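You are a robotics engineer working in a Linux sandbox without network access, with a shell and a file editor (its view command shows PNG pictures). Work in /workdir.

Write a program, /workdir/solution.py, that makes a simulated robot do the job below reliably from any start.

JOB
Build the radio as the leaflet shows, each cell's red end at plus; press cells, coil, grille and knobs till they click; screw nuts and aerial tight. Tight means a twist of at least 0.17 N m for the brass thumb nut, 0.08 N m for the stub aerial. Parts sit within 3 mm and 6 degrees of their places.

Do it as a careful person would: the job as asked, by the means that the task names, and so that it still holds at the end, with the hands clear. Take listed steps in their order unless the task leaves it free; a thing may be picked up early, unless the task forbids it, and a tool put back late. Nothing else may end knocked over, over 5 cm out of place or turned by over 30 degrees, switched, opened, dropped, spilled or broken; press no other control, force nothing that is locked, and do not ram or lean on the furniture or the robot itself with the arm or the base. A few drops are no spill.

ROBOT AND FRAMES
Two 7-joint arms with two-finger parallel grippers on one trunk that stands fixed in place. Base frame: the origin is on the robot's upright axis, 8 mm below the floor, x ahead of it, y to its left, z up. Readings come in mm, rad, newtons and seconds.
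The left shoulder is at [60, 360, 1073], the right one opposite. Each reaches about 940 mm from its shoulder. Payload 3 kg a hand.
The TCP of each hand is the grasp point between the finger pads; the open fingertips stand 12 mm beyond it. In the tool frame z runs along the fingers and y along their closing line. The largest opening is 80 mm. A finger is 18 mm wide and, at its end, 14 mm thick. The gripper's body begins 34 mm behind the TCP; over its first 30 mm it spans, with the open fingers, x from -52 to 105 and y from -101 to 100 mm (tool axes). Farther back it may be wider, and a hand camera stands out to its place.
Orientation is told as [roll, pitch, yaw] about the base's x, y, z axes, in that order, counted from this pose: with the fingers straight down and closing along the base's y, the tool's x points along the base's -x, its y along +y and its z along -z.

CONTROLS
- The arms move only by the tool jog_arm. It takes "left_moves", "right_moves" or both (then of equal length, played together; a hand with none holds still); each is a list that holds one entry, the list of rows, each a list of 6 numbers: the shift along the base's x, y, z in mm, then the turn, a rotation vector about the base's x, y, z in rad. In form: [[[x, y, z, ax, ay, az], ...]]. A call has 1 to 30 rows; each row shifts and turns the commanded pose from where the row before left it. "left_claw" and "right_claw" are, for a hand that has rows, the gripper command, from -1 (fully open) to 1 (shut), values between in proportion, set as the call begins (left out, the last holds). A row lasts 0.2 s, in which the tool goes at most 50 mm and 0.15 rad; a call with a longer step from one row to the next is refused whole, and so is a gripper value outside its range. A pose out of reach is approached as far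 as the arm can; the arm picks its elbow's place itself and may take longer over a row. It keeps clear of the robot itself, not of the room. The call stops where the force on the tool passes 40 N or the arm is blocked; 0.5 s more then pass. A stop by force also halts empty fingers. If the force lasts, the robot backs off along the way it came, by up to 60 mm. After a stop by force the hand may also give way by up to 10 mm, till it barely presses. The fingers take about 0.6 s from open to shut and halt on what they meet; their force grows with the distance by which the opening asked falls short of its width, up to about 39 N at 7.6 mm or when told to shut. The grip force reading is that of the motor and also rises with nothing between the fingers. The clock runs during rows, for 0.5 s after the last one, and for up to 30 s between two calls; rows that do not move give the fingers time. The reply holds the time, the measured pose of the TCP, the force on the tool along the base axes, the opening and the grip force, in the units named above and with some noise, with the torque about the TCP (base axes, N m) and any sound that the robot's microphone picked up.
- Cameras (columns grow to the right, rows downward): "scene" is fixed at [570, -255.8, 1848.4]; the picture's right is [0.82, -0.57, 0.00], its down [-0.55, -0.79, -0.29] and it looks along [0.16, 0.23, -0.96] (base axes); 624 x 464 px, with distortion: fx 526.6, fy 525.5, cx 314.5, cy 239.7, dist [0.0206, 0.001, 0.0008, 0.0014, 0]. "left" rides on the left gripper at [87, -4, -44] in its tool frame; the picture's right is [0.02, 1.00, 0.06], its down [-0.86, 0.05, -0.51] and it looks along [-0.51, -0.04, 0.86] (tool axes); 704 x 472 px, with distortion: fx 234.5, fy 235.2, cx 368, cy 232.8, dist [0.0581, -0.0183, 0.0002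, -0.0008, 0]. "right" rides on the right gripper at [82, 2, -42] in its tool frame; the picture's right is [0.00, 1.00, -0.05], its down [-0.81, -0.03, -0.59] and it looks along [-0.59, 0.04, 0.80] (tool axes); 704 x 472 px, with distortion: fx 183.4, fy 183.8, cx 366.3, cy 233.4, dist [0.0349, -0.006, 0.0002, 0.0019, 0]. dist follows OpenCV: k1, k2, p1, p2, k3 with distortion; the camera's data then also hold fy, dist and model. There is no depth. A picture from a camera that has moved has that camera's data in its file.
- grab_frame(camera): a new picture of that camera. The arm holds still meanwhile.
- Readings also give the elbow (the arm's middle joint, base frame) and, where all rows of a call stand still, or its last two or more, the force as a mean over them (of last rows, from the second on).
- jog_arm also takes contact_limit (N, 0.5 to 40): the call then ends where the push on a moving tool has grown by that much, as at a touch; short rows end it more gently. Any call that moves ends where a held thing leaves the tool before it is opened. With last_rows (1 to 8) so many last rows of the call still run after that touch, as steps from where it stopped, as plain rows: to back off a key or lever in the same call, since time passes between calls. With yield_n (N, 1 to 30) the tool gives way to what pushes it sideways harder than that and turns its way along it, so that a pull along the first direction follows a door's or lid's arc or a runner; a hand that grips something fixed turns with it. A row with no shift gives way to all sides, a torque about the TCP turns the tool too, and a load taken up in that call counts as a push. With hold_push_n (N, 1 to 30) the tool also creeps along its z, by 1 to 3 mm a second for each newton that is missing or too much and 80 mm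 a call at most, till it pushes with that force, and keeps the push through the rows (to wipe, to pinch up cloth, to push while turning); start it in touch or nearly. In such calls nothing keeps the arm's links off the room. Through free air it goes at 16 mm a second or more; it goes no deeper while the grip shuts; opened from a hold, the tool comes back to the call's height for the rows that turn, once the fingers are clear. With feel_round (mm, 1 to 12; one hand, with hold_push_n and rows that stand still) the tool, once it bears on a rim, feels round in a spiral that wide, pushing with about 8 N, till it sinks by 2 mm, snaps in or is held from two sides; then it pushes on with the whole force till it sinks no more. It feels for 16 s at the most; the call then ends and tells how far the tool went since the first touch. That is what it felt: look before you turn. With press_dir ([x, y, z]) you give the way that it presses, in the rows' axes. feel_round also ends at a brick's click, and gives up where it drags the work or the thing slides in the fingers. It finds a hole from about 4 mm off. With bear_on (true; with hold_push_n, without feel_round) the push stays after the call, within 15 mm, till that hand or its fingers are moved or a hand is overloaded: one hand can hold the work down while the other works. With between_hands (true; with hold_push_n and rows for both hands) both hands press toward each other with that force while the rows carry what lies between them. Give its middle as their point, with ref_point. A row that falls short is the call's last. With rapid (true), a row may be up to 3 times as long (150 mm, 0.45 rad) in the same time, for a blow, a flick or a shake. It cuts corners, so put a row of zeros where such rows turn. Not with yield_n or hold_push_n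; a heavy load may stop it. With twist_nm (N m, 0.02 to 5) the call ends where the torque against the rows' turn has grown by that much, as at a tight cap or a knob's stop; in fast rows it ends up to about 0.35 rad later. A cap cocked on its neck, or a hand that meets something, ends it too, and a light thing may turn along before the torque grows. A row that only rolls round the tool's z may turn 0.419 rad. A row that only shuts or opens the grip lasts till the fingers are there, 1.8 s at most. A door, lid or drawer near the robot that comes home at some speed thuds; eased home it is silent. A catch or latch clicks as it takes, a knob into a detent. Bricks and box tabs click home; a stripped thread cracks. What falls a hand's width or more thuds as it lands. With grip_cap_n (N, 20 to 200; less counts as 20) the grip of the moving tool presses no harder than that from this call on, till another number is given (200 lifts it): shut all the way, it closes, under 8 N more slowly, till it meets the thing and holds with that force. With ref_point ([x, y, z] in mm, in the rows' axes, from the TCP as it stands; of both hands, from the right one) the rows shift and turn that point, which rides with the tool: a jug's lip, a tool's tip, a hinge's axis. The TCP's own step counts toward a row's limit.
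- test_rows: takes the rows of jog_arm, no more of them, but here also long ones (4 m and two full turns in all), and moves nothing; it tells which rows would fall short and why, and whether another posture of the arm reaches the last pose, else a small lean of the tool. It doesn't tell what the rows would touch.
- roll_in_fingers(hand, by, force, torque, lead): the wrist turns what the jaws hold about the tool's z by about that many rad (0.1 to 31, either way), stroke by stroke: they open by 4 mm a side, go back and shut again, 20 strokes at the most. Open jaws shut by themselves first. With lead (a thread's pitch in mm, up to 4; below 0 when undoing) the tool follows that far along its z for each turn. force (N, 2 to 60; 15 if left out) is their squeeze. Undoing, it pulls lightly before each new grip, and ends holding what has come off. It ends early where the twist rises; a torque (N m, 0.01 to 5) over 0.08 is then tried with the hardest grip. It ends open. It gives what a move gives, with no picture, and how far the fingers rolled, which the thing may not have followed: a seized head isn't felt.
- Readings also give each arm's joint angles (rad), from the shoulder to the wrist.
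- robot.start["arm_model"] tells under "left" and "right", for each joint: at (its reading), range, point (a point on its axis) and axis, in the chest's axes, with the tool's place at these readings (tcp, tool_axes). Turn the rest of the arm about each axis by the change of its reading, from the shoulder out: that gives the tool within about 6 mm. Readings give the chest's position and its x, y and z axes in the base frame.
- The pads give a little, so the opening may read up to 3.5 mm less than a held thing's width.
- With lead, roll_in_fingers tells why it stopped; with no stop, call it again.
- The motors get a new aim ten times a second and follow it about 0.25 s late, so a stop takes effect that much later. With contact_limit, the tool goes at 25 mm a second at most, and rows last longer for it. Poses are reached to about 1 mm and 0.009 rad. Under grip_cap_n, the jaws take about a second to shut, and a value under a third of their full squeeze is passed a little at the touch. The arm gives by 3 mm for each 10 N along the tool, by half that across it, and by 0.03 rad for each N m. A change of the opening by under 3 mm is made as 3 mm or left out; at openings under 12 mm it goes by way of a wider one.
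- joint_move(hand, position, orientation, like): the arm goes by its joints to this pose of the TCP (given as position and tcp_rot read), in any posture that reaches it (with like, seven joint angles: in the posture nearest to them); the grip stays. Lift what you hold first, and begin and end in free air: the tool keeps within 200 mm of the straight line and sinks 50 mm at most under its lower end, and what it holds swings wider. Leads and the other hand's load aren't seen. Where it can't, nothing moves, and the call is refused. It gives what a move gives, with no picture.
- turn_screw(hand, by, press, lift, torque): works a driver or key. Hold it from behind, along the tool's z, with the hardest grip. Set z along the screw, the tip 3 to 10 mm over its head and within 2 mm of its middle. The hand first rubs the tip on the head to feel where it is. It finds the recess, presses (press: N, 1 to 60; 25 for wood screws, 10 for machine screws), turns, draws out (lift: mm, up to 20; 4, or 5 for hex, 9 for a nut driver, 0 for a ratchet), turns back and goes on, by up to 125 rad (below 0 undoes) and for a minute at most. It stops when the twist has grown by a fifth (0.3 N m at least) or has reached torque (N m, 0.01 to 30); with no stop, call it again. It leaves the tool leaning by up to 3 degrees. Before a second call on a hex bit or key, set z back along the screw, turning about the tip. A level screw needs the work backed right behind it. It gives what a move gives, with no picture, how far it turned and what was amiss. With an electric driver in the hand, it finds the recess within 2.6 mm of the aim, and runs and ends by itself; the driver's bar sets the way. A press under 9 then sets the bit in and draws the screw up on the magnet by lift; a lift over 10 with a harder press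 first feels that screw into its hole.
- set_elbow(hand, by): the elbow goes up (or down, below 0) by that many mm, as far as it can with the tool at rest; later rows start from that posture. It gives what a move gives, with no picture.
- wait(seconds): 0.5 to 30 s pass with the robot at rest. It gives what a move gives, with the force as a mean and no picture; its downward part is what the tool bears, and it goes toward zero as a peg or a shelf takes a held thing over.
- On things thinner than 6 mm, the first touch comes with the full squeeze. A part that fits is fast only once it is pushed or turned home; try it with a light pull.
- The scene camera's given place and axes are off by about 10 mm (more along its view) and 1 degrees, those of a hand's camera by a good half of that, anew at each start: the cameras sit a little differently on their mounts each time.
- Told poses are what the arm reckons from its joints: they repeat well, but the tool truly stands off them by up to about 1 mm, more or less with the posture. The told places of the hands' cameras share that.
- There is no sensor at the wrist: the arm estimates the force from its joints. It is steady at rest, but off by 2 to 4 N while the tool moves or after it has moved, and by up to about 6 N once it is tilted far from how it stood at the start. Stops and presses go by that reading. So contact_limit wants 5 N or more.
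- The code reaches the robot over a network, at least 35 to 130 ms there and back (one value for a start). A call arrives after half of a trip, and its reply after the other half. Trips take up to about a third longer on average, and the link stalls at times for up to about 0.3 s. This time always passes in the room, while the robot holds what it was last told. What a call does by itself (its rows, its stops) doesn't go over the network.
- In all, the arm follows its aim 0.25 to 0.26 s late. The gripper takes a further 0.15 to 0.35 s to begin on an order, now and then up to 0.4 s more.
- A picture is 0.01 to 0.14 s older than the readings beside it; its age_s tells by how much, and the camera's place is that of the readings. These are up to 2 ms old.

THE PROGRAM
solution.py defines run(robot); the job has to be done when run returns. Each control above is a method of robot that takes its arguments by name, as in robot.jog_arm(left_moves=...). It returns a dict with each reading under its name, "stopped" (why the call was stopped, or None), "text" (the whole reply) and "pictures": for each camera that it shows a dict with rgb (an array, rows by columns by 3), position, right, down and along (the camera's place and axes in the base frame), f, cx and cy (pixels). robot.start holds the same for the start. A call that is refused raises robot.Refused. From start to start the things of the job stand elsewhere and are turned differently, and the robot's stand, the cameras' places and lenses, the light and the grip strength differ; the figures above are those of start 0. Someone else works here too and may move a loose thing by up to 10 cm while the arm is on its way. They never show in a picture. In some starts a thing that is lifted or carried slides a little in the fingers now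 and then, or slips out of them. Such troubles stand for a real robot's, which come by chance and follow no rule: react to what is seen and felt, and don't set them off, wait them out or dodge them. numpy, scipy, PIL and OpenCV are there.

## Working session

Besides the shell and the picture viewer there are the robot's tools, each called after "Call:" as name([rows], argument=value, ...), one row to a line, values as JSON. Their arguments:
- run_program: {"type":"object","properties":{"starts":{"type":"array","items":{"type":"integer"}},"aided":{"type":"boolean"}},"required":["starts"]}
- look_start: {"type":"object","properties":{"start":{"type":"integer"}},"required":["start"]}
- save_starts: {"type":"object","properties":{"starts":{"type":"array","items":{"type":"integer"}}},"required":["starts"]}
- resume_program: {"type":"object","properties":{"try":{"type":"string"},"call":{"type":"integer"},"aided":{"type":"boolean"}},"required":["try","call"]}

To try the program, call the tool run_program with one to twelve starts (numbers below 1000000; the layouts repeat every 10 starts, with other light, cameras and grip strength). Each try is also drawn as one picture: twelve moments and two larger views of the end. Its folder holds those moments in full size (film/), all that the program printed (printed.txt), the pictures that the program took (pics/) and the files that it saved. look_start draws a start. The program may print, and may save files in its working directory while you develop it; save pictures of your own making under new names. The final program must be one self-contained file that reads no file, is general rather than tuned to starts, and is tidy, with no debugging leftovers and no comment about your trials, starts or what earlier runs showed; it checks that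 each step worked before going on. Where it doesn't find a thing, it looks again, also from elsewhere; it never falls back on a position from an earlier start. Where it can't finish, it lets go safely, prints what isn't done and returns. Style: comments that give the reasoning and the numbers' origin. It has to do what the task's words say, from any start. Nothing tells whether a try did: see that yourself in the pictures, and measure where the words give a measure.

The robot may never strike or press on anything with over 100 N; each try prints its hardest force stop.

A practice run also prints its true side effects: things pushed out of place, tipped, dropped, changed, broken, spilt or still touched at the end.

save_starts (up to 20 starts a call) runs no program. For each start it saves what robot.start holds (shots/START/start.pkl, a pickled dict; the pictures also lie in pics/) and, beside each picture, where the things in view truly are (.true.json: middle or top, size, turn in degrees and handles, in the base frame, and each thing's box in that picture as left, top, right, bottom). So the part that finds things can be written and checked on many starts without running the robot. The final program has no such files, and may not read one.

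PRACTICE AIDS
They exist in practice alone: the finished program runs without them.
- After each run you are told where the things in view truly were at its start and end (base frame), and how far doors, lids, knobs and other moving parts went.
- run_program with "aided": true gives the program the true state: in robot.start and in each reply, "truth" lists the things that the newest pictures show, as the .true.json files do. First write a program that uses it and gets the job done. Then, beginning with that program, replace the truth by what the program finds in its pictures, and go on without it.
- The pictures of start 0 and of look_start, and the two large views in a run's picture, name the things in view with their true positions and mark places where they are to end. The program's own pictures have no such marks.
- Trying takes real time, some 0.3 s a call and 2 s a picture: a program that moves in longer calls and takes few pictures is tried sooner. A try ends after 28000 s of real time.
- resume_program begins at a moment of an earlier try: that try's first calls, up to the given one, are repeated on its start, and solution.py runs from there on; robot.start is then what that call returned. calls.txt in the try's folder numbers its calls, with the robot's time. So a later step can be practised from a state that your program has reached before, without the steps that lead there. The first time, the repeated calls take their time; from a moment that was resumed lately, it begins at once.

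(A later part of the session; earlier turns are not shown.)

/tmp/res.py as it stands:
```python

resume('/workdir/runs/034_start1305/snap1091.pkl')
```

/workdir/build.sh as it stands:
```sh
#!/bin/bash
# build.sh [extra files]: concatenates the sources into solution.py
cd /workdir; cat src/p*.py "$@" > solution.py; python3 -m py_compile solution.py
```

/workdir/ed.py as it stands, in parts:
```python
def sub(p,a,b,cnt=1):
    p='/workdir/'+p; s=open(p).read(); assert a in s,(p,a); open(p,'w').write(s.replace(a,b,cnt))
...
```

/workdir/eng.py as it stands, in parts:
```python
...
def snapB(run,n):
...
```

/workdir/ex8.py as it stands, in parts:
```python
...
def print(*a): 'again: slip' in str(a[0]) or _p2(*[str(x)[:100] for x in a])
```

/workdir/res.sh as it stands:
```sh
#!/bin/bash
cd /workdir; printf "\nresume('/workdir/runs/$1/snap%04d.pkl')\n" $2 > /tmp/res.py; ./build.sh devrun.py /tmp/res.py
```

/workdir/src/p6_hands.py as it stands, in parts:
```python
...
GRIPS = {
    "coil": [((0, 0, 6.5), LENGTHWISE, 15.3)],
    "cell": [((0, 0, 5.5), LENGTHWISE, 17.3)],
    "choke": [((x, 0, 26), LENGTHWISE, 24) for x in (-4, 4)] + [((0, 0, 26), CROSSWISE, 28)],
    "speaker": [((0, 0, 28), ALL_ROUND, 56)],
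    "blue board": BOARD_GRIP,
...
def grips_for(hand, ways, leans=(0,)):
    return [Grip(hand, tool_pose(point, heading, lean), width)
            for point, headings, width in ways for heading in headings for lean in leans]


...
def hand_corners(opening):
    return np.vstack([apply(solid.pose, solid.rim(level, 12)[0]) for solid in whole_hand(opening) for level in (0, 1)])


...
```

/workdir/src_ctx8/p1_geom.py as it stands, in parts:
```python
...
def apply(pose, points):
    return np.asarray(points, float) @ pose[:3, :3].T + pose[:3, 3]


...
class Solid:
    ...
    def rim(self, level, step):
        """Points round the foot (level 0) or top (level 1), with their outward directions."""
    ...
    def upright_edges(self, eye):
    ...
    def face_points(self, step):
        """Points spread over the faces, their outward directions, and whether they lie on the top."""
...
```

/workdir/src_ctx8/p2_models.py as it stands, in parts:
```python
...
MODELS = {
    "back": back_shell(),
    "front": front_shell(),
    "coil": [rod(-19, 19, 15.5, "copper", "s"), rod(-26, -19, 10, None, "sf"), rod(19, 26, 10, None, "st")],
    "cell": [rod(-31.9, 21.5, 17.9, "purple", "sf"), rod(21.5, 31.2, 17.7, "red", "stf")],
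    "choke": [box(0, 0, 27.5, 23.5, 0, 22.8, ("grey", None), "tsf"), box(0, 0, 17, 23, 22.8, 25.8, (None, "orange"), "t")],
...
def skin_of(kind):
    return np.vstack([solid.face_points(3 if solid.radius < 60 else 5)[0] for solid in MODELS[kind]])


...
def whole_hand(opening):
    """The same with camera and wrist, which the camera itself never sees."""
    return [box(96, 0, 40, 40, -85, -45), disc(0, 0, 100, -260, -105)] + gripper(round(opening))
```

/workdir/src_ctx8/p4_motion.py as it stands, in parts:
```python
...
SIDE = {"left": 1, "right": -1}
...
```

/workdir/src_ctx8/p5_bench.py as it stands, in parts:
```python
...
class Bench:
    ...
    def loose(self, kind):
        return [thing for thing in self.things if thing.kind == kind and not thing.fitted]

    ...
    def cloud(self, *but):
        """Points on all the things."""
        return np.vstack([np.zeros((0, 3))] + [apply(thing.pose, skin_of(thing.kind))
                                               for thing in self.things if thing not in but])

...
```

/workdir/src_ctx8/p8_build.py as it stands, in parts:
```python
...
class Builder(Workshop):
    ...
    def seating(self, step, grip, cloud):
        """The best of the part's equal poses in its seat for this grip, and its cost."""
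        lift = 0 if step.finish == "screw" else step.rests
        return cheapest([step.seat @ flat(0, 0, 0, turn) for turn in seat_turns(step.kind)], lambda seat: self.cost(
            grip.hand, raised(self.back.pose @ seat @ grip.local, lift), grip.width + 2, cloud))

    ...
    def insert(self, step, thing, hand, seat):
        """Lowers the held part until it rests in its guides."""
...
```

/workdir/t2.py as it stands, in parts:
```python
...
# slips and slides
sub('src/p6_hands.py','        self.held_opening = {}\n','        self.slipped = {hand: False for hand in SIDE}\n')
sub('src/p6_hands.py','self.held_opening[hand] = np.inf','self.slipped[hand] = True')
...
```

Call:
resume_program(try="034_start1305", call=1091)

```text
start 1305: the program ran to its end; ended at 2869 s after 454 calls; force stops 0; side effects: none; picture: runs/035_start1305/film.png
truly, at the start (base frame, mm): radio back shell middle [729.0, -69.0, 753.0], turned -87.0 degrees; red choke middle [726.0, -253.0, 739.0], turned 141.0 degrees; round radio speaker middle [869.0, 49.0, 740.0], turned -84.0 degrees; blue radio board middle [758.0, 221.0, 750.0], turned -44.0 degrees; green radio board middle [841.0, 244.0, 750.0], turned -95.0 degrees; radio front shell middle [922.0, -328.0, 747.0], turned -80.0 degrees; copper aerial coil middle [607.0, -324.0, 733.0], turned 15.0 degrees; purple laptop cell middle [604.0, 183.0, 734.0], turned -126.0 degrees; purple laptop cell middle [670.0, 213.0, 734.0], turned -83.0 degrees; brass thumb nut middle [587.0, -151.0, 733.0], turned -96.0 degrees; brass thumb nut middle [636.0, 87.0, 733.0], turned -105.0 degrees; black speaker grille middle [890.0, 155.0, 733.0], turned -93.0 degrees; red radio knob middle [742.0, 89.0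, 734.0], turned -52.0 degrees; white radio knob middle [643.0, -219.0, 734.0], turned -110.0 degrees; stub aerial middle [739.0, -405.0, 760.0], turned -95.0 degrees; teal block battery middle [697.0, -521.0, 749.0], turned -53.0 degrees
truly, at the end (base frame, mm): radio back shell middle [675.0, -73.0, 753.0], turned -89.0 degrees; blue radio board middle [640.0, -87.0, 758.0], turned -88.0 degrees; radio front shell middle [675.0, -74.0, 763.0], turned -89.0 degrees; brass thumb nut middle [729.0, -174.0, 777.0], turned 59.0 degrees; brass thumb nut middle [620.0, 27.0, 777.0], turned -107.0 degrees; black speaker grille middle [673.0, -12.0, 775.0], turned -106.0 degrees; red radio knob middle [640.0, -87.0, 780.0], turned -6.0 degrees; white radio knob middle [641.0, -152.0, 780.0], turned -139.0 degrees; stub aerial middle [723.0, 28.0, 807.0], turned -60.0 degrees; round silver motor middle [626.0, -679.0, 752.0], turned -82.0 degrees; teal block battery middle [697.0, -521.0, 749.0], turned -53.0 degrees; white phone charger middle [765.0, -681.0, 739.0], turned -56.0 degrees; green screwdriver middle [804.0, -545.0, 737.0], turned 49.0 degrees; tall blue capacitor middle [814.0, -647.0, 746.0], turned -84.0 degrees; blue marker middle [894.0, -604.0, 735.0], turned 1.0 degrees; brown switch dome middle [922.0, 526.0, 738.0], turned -61.0 degrees
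[1119] Trying again: the front isn't where it was.
[1280] Trying again: the right arm was stopped: stopped in row 8 (right hand): the held thing left the tool; the commanded pose is now the measured one.
[1545] The radio is built.
```

```bash
cd /workdir && ./res.sh 034_start1301 449
```

```text
(no output)
```

Call:
resume_program(try="034_start1301", call=449)

```text
start 1301: the program ran to its end; ended at 1778 s after 386 calls; force stops 0; side effects: none; picture: runs/036_start1301/film.png
truly, at the start (base frame, mm): radio back shell middle [792.0, 19.0, 761.0], turned -107.0 degrees; red choke middle [742.0, -219.0, 746.0], turned 34.0 degrees; round radio speaker middle [802.0, 250.0, 747.0], turned -89.0 degrees; blue radio board middle [743.0, 330.0, 757.0], turned -69.0 degrees; green radio board middle [843.0, 332.0, 757.0], turned -126.0 degrees; radio front shell middle [867.0, -260.0, 754.0], turned -79.0 degrees; copper aerial coil middle [596.0, -109.0, 740.0], turned 83.0 degrees; purple laptop cell middle [577.0, 107.0, 741.0], turned 110.0 degrees; purple laptop cell middle [669.0, 302.0, 741.0], turned -88.0 degrees; brass thumb nut middle [581.0, 284.0, 740.0], turned -76.0 degrees; brass thumb nut middle [672.0, -138.0, 740.0], turned -60.0 degrees; black speaker grille middle [889.0, 253.0, 740.0], turned -84.0 degrees; red radio knob middle [648.0, 232.0, 741.0], turned -102.0 degrees; white radio knob middle [642.0, -248.0, 741.0], turned -76.0 degrees; stub aerial middle [663.0, -320.0, 767.0], turned -57.0 degrees; porcelain lamp holder middle [735.0, 548.0, 747.0], turned -123.0 degrees
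truly, at the end (base frame, mm): radio back shell middle [707.0, 29.0, 761.0], turned -106.0 degrees; radio front shell middle [706.0, 28.0, 770.0], turned -106.0 degrees; brass thumb nut middle [684.0, 141.0, 785.0], turned -95.0 degrees; brass thumb nut middle [729.0, -83.0, 785.0], turned -72.0 degrees; black speaker grille middle [723.0, 88.0, 783.0], turned -85.0 degrees; red radio knob middle [669.0, 26.0, 787.0], turned -118.0 degrees; white radio knob middle [651.0, -36.0, 787.0], turned -62.0 degrees; stub aerial middle [782.0, 111.0, 814.0], turned -28.0 degrees; round silver motor middle [627.0, -551.0, 759.0], turned -121.0 degrees; porcelain lamp holder middle [738.0, 625.0, 747.0], turned -105.0 degrees; porcelain lamp holder middle [735.0, 548.0, 747.0], turned -123.0 degrees; teal block battery middle [692.0, -462.0, 756.0], turned -116.0 degrees; white phone charger middle [753.0, -547.0, 746.0], turned -55.0 degrees; tall blue capacitor middle [827.0, -592.0, 753.0], turned -94.0 degrees; black lamp collar middle [825.0, 694.0, 747.0], turned -87.0 degrees; blue marker middle [843.0, -500.0, 742.0], turned 6.0 degrees
[459] Trying again: the fingers met something on the way down to the blue board.
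[835] The radio is built.
```

```bash
cd /workdir && cat > f.sh <<'E'
#!/bin/bash
# f.sh RUN a b : the notes of a run between two calls
grep '   #' runs/$1*/log.txt | awk -F'[][]' -v a=$2 -v b=$3 '$2>=a && $2<=b' | cut -c6-170 | grep -v "${4:-hold\|height\|STEP\|radio \[\|REVIEW\|SHIFT}"
E
chmod +x f.sh; ./f.sh 036 449 540; timeout 100 python3 met1.py 036; awk '$1>=456 && $1<=459' runs/036*/log.txt | cut -c1-220
```

```text
[449] take blue board left [673.0, 199.0, 757.0] lean 0.39 -1.7 [9.3, -0.0, 35.0]
[453] refit blue board [0.1, -0.1, -0.1] 0.27 at [672.9, 198.8, 757.4] tilt 2.08
[456] refit blue board [0.5, 0.5, 0.6] 0.35 at [673.3, 199.3, 757.9] tilt 2.08
[456] refit blue board [-0.0, 0.0, 0.0] 0.35 at [673.3, 199.3, 758.0] tilt 2.08
[459] !! Trying again: the fingers met something on the way down to the blue board.
[479] take blue board left [673.0, 198.0, 757.0] lean -0.02 -2.1 [8.7, -0.0, 38.1]
[484] refit blue board [-0.1, 0.2, 0.1] 0.26 at [673.1, 198.2, 757.6] tilt 2.08
[487] refit blue board [-0.1, 0.4, 0.2] 0.37 at [673.0, 198.6, 757.8] tilt 2.08
[487] refit blue board [0.0, 0.0, 0.1] 0.36 at [673.0, 198.6, 757.9] tilt 2.08
[492] took 6 4.5
[514] FIND blue board [698.0, 240.0, 733.0] True 0.72 at [700.5, 250.0, 732.8] tilt 0.01
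[514] shifted to [698.0, 240.0, 733.0]
[514] take blue board left [701.0, 250.0, 733.0] lean -0.0 -0.0 [0.0, 0.0, 23.0]
[518] refit blue board [0.1, -0.1, 0.1] 0.74
[521] refit blue board [0.2, 0.5, -0.2] 0.75
[521] refit blue board [0.1, -0.1, -0.1] 0.77
[525] took 18 17.2
[533] INSERTED blue board calls 8
[537] seated blue board [0.0, -0.4, 0.8] 0.89
[537] GOAL front [867.0, -260.0, 733.0] -> [797.0, -270.0, 733.0]
036_start1301 459 ['blue', 'board.'] short 15 op 17.9 tip 16 [(np.float64(2.0), 'blue board', [-9, -8, 14], [7, -7, 21]), (np.float64(6.3), 'red knob', [-7, -27, 17], [10, -1, 16])]
456 grab left   -> 
457 jog_ left 1r [0.0, 0.0, 0.0, 0.0, 0.0, 0.0] {'left_claw': 0.55} -> 789.8 j[0.4, 0.7, -0.3] [685.3, 231.1, 802.5] rpy [0.011, -0.387, -1.971] F [-0.5, 1.0, 1.3] op 17.9 g 0.1 
458 jog_ left 1r [0.43, 0.58, 0.0, 0.0, 0.0, 0.0]  -> 790.6 j[0.4, 0.7, -0.3] [685.3, 231.1, 802.5] rpy [0.011, -0.387, -1.971] F [-0.5, 1.0, 1.4] op 17.9 g 0.0 
459 jog_ left 14r [0.01, -0.0, -54.17, 0.0, 0.0, 0.0] {'contact_limit': 7} -> 793.8 j[0.4, 0.8, -0.3] [686.7, 231.6, 762.9] rpy [0.014, -0.386, -1.97] F [-0.3, 1.8, 2.1] op 17.9 g 0.2 stopped in row 13 (left hand): the f
```

```bash
cd /workdir && sed -n '/^def spaced/,/^def box/p' src/p1_geom.py
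```

```text
def spaced(low, high, step):
    """Middles of equal pieces, each about a step long."""
    count = max(1, int(round((high - low) / step)))
    return low + (np.arange(count) + 0.5) * (high - low) / count


# ---------------------------------------------------------------- solids


class Solid:
    """A box, or a round body about its z, with its foot on z = 0 of its own frame.

    size is the half width along x and y; a round body's size is its radius at foot and top.
    paint names the colour of side and top. edges tells which edges show well in pictures:
    t the top ones, s the upright ones or a round body's outline, f those at the foot, and
    n only the near half of the top (a hole, whose far wall blurs its rim).
    """

    def __init__(self, pose, size, height, is_round, paint, edges):
        self.pose, self.back = pose, inv(pose)
        self.size, self.height = np.array(size, float), float(height)
        self.is_round, self.edges = is_round, edges
        self.paint = paint if isinstance(paint, tuple) else (paint, paint)
        self.middle = apply(pose, (0, 0, height / 2))
        self.radius = np.hypot(max(size) if is_round else np.hypot(*size), height / 2)

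    def rim(self, level, step):
        """Points round the foot (level 0) or top (level 1), with their outward directions."""
        if self.is_round:
            radius = self.size[0] + level * (self.size[1] - self.size[0])
            angles = spaced(0, 2 * np.pi, min(0.6, step / radius))
            outward = np.c_[np.cos(angles), np.sin(angles), 0 * angles]
            return outward * radius + UP * level * self.height, outward
        points, outward = [], []
        for axis, sign in itertools.product((0, 1), (-1, 1)):
            # Blur rounds off the corners, so the last 0.8 mm of an edge is left out.
            reach = max(self.size[1 - axis] - 0.8, 0.01)
            along = spaced(-reach, reach, step)
            normal = np.eye(3)[axis] * sign
            points.append(normal * self.size[axis] + np.outer(along, np.eye(3)[1 - axis]))
            outward.append(np.tile(normal, (len(along), 1)))
        return np.vstack(points) + UP * level * self.height, np.vstack(outward)

    def edge_points(self, eye, step):
        """Points on the edges as seen from eye, and the edges' directions there."""
        eye = apply(self.back, eye)
        points, ways = [np.zeros((0, 3))], [np.zeros((0, 3))]
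        for code, level in (("t", 1), ("f", 0), ("n", 1)):
            if code in self.edges:
                rim, outward = self.rim(level, step)
                keep = np.sum((eye - rim) * outward, 1) > (-5 if code == "n" else -np.inf)
                points.append(rim[keep])
                ways.append(np.cross(UP, outward[keep]))
        if "s" in self.edges:
            levels = spaced(0.08, 0.92, step / self.height)[:, None]
            for foot, top in self.upright_edges(eye):
                points.append(foot + levels * (top - foot))
                ways.append(np.tile(unit(top - foot), (len(levels), 1)))
        return apply(self.pose, np.vstack(points)), np.vstack(ways) @ self.pose[:3, :3].T

    def upright_edges(self, eye):
        lift = UP * self.height
        if not self.is_round:
            feet = [np.r_[self.size * signs, 0] for signs in itertools.product((-1, 1), repeat=2)]
            return [(foot, foot + lift) for foot in feet]
        # The outline of a cone runs where the view grazes it.
        widening = (self.size[1] - self.size[0]) / self.height
        graze = (self.size[0] + widening * eye[2]) / (np.hypot(eye[0], eye[1]) + 1e-9)
        if abs(graze) >= 1:
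            return []
        angles = np.arctan2(eye[1], eye[0]) + np.arccos(graze) * np.array([-1, 1])
        outward = np.c_[np.cos(angles), np.sin(angles), 0 * angles]
        return [(way * self.size[0], way * self.size[1] + lift) for way in outward]

    def face_points(self, step):
        """Points spread over the faces, their outward directions, and whether they lie on the top."""
        wide = (max(self.size),) * 2 if self.is_round else self.size
        grid = np.array([(x, y, 0) for x in spaced(-wide[0], wide[0], step)
                         for y in spaced(-wide[1], wide[1], step)])
        foot, top = (grid[length(grid) < radius] if self.is_round else grid for radius in self.size)
        faces = [(top + UP * self.height, 0 * top + UP)]
        if self.height > 0.5:
            faces += [(foot, 0 * foot - UP)]
        if self.height > 2:
            faces += [self.rim(level, step) for level in spaced(0, 1, step / self.height)]
        points, outward = (np.vstack(column) for column in zip(*faces))
        return apply(self.pose, points), outward @ self.pose[:3, :3].T, np.arange(len(points)) < len(top)

    def blocks(self, eye, points, margin=-0.2):
        """Whether the solid, grown by margin, stands between eye and each point."""
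        start = apply(self.back, eye) - UP * self.height / 2
        way = (points - eye) @ self.pose[:3, :3] + 1e-9
        half = np.r_[self.size, self.height / 2] + margin
        if self.is_round:
            half[:2] = self.size.min() + margin
        if half.min() <= 0:
            return np.zeros(len(points), bool)
        first, second = (-half - start) / way, (half - start) / way
        enter, leave = np.minimum(first, second), np.maximum(first, second)
        if self.is_round:
            square = np.sum(way[:, :2] ** 2, 1)
            nearest = -(way[:, :2] @ start[:2]) / square
            room = nearest ** 2 - (start[:2] @ start[:2] - half[0] ** 2) / square
            chord = np.where(room > 0, np.sqrt(np.abs(room)), -1.0)
            enter[:, :2], leave[:, :2] = (nearest - chord)[:, None], (nearest + chord)[:, None]
        return np.maximum(enter.max(1), 0) < np.minimum(leave.min(1), 1)

    def distance(self, points):
        """How far each point lies outside the solid (below 0: inside)."""
        local = apply(self.back, points)
        upward = np.abs(local[:, 2] - self.height / 2) - self.height / 2
        if self.is_round:
            beyond = np.c_[length(local[:, :2]) - self.size.max(), upward]
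        else:
            beyond = np.c_[np.abs(local[:, :2]) - self.size, upward]
        return length(np.maximum(beyond, 0)) + np.minimum(beyond.max(1), 0)


def box(x, y, wide, deep, foot, top, paint=None, edges=""):
```

```bash
cd /workdir && cat > seat1.py <<'E'
from eng import *
for s in sorted(glob.glob('runs/028_start1200/snap*'))[1:]:
    B=snapB('028_start1200',int(s[-8:-4])); st=B.todo[0]; t=(B.bench.loose(st.kind) or [None])[0]
    if not t: continue
    c=[round(B.seating(st,g,B.bench.cloud(t))[1],1) for h in SIDE for g in grips_for(h,GRIPS[st.kind])[:1 if t.outline.is_round else 9]]
    print(st.kind,np.array(c),end='; ')
print()
E
timeout 250 python3 seat1.py; cat > /tmp/e.py <<'E'
import sys; sys.path.insert(0,'/workdir')
from ed import *
sub('src/p1_geom.py','''    def edge_points(self, eye, step):''','''    def corners(self, step):
        """A box's corners, or points round a round body's rims."""
        ends = [self.rim(level, step)[0] for level in (0, 1)] if self.is_round else self.upright_edges(None)
        return apply(self.pose, np.vstack(ends))

    def edge_points(self, eye, step):''')
sub('src/p2_models.py','''    return np.vstack([solid.face_points(3 if solid.radius < 60 else 5)[0] for solid in MODELS[kind]])''',
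'''    """Points all over a part."""
    return np.vstack([points for solid in MODELS[kind]
                      for points in (solid.face_points(3 if solid.radius < 60 else 5)[0], solid.corners(3))])''')
sub('src/p6_hands.py','''    return np.vstack([apply(solid.pose, solid.rim(level, 12)[0]) for solid in whole_hand(opening) for level in (0, 1)])''',
'''    return np.vstack([solid.corners(12) for solid in whole_hand(opening)])''')
E
python3 /tmp/e.py; timeout 250 python3 seat1.py; timeout 300 python3 stable1.py 'blue board' aerial
```

```text
coil [4.6 4.6 4.6 4.6]; cell [1.9 inf inf 1.9]; cell [4.4 inf inf 4.4]; choke [2.6 inf inf 2.6 3.4 3.4 inf 2.6 2.6 inf 3.3 3.3]; speaker [1.  1.1]; green board [1.4 inf 2.6 2.6 inf 1.4 2.5 2.7]; blue board [1.5 inf 2.5 2.6 inf 1.5 2.5 2.7]; front [ 1. inf inf  1.]; nut [3.2 3.2]; nut [inf 3.2]; grille [1.9 1.9]; red knob [1.7 1.7]; white knob [1.7 1.7]; aerial [1. 1.]; 
coil [4.6 4.6 4.6 4.6]; cell [1.9 inf inf 1.9]; cell [4.4 inf inf 4.4]; choke [3.  inf inf 3.  3.4 3.4 inf 3.  3.  inf 3.3 3.3]; speaker [1.  1.1]; green board [1.5 inf 3.1 3.2 inf 1.5 3.  3.3]; blue board [1.6 inf 3.1 3.2 inf 1.6 3.1 3.2]; front [ 1. inf inf  1.]; nut [3.2 3.2]; nut [inf 3.2]; grille [1.9 1.9]; red knob [1.7 1.7]; white knob [1.7 1.7]; aerial [1. 1.]; 
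blue board 1.91 c14.9 w6 l0.4 room4.7 left0.49 | c14.9 w6 l0.4 room4.7 left0.49 | c14.9 w6 l0.4 room4.7 left0.49 | c17.7 w6 l0.1 room4.9 left0.79 14
blue board 1.91 c15.6 w6 l-0.8 room2.8 left0.38 | c15.0 w6 l0.4 room4.7 left0.49 | c14.9 w6 l0.4 room4.7 left0.49 | c14.9 w6 l0.4 room4.7 left0.49 14
blue board 2.05 c16.9 w6 l0.4 room2.2 left0.59 | c20.4 w6 l-0.5 room1.9 left0.71 | c16.7 w6 l0.4 room2.2 left0.59 | c17.9 w6 l0.3 room2.7 left0.69 16
blue board 2.05 c16.8 w6 l0.4 room2.2 left0.59 | c16.7 w6 l0.4 room2.2 left0.59 | c18.1 w6 l0.3 room2.4 left0.69 | c16.8 w6 l0.4 room2.2 left0.59 15
blue board 3.14 NONE | NONE | NONE | NONE 37
aerial 1.67 c10.4 w11 l-0.8 room3.7 left0.26 | c10.0 w11 l0.4 room4.9 left0.29 | c8.8 w11 l0.5 room4.4 left0.19 | c13.5 w11 l-0.6 room4.2 left0.45 6
aerial 3.14 c105.4 w11 l-0.0 room0.7 left2.45 | c105.4 w11 l-0.0 room0.7 left2.45 | c105.4 w11 l-0.0 room0.7 left2.45 | c105.4 w11 l-0.0 room0.7 left2.45 16
```

```bash
cd /workdir && ./res.sh 034_start1308 592
```

```text
(no output)
```

Call:
resume_program(try="034_start1308", call=592)

```text
start 1308: the program ran to its end; ended at 2038 s after 444 calls; force stops 0; side effects: none; picture: runs/037_start1308/film.png
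truly, at the start (base frame, mm): radio back shell middle [708.0, 21.0, 755.0], turned -80.0 degrees; red choke middle [643.0, -170.0, 740.0], turned -92.0 degrees; round radio speaker middle [763.0, 207.0, 741.0], turned -92.0 degrees; blue radio board middle [880.0, 256.0, 751.0], turned -93.0 degrees; green radio board middle [816.0, 330.0, 751.0], turned -58.0 degrees; radio front shell middle [799.0, -242.0, 748.0], turned -84.0 degrees; copper aerial coil middle [577.0, -125.0, 734.0], turned -164.0 degrees; purple laptop cell middle [516.0, 265.0, 735.0], turned -85.0 degrees; purple laptop cell middle [641.0, 304.0, 735.0], turned -28.0 degrees; brass thumb nut middle [588.0, 163.0, 734.0], turned -69.0 degrees; brass thumb nut middle [566.0, -167.0, 734.0], turned -93.0 degrees; black speaker grille middle [837.0, 112.0, 734.0], turned -61.0 degrees; red radio knob middle [619.0, -253.0, 735.0], turned -101.0 degrees; white radio knob middle [629.0, 195.0, 735.0], turned -67.0 degrees; stub aerial middle [575.0, -283.0, 761.0], turned -117.0 degrees; green screwdriver middle [800.0, -446.0, 738.0], turned -6.0 degrees
truly, at the end (base frame, mm): radio back shell middle [697.0, 6.0, 755.0], turned -79.0 degrees; radio front shell middle [697.0, 6.0, 764.0], turned -79.0 degrees; brass thumb nut middle [767.0, -84.0, 779.0], turned -99.0 degrees; brass thumb nut middle [626.0, 96.0, 779.0], turned -69.0 degrees; black speaker grille middle [685.0, 67.0, 776.0], turned 10.0 degrees; red radio knob middle [664.0, -12.0, 781.0], turned -89.0 degrees; white radio knob middle [677.0, -78.0, 781.0], turned -86.0 degrees; stub aerial middle [727.0, 114.0, 808.0], turned -83.0 degrees; round silver motor middle [585.0, -581.0, 753.0], turned -135.0 degrees; teal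 block battery middle [646.0, -559.0, 750.0], turned -70.0 degrees; porcelain lamp holder middle [643.0, 660.0, 741.0], turned -134.0 degrees; white phone charger middle [697.0, -531.0, 740.0], turned -69.0 degrees; porcelain lamp holder middle [721.0, 550.0, 741.0], turned -94.0 degrees; black lamp collar middle [737.0, 638.0, 741.0], turned -106.0 degrees; tall blue capacitor middle [805.0, -600.0, 747.0], turned -91.0 degrees; brown switch dome middle [815.0, 574.0, 739.0], turned -74.0 degrees
[610] Trying again: the radio isn't where it was.
[648] Trying again: the radio isn't where it was.
[1036] The radio is built.
```

```bash
cd /workdir
./build.sh devrun.py ex8.py; df -h . | tail -1
```

```text
/dev/vda        252G  5.7G   76G   7% /
```

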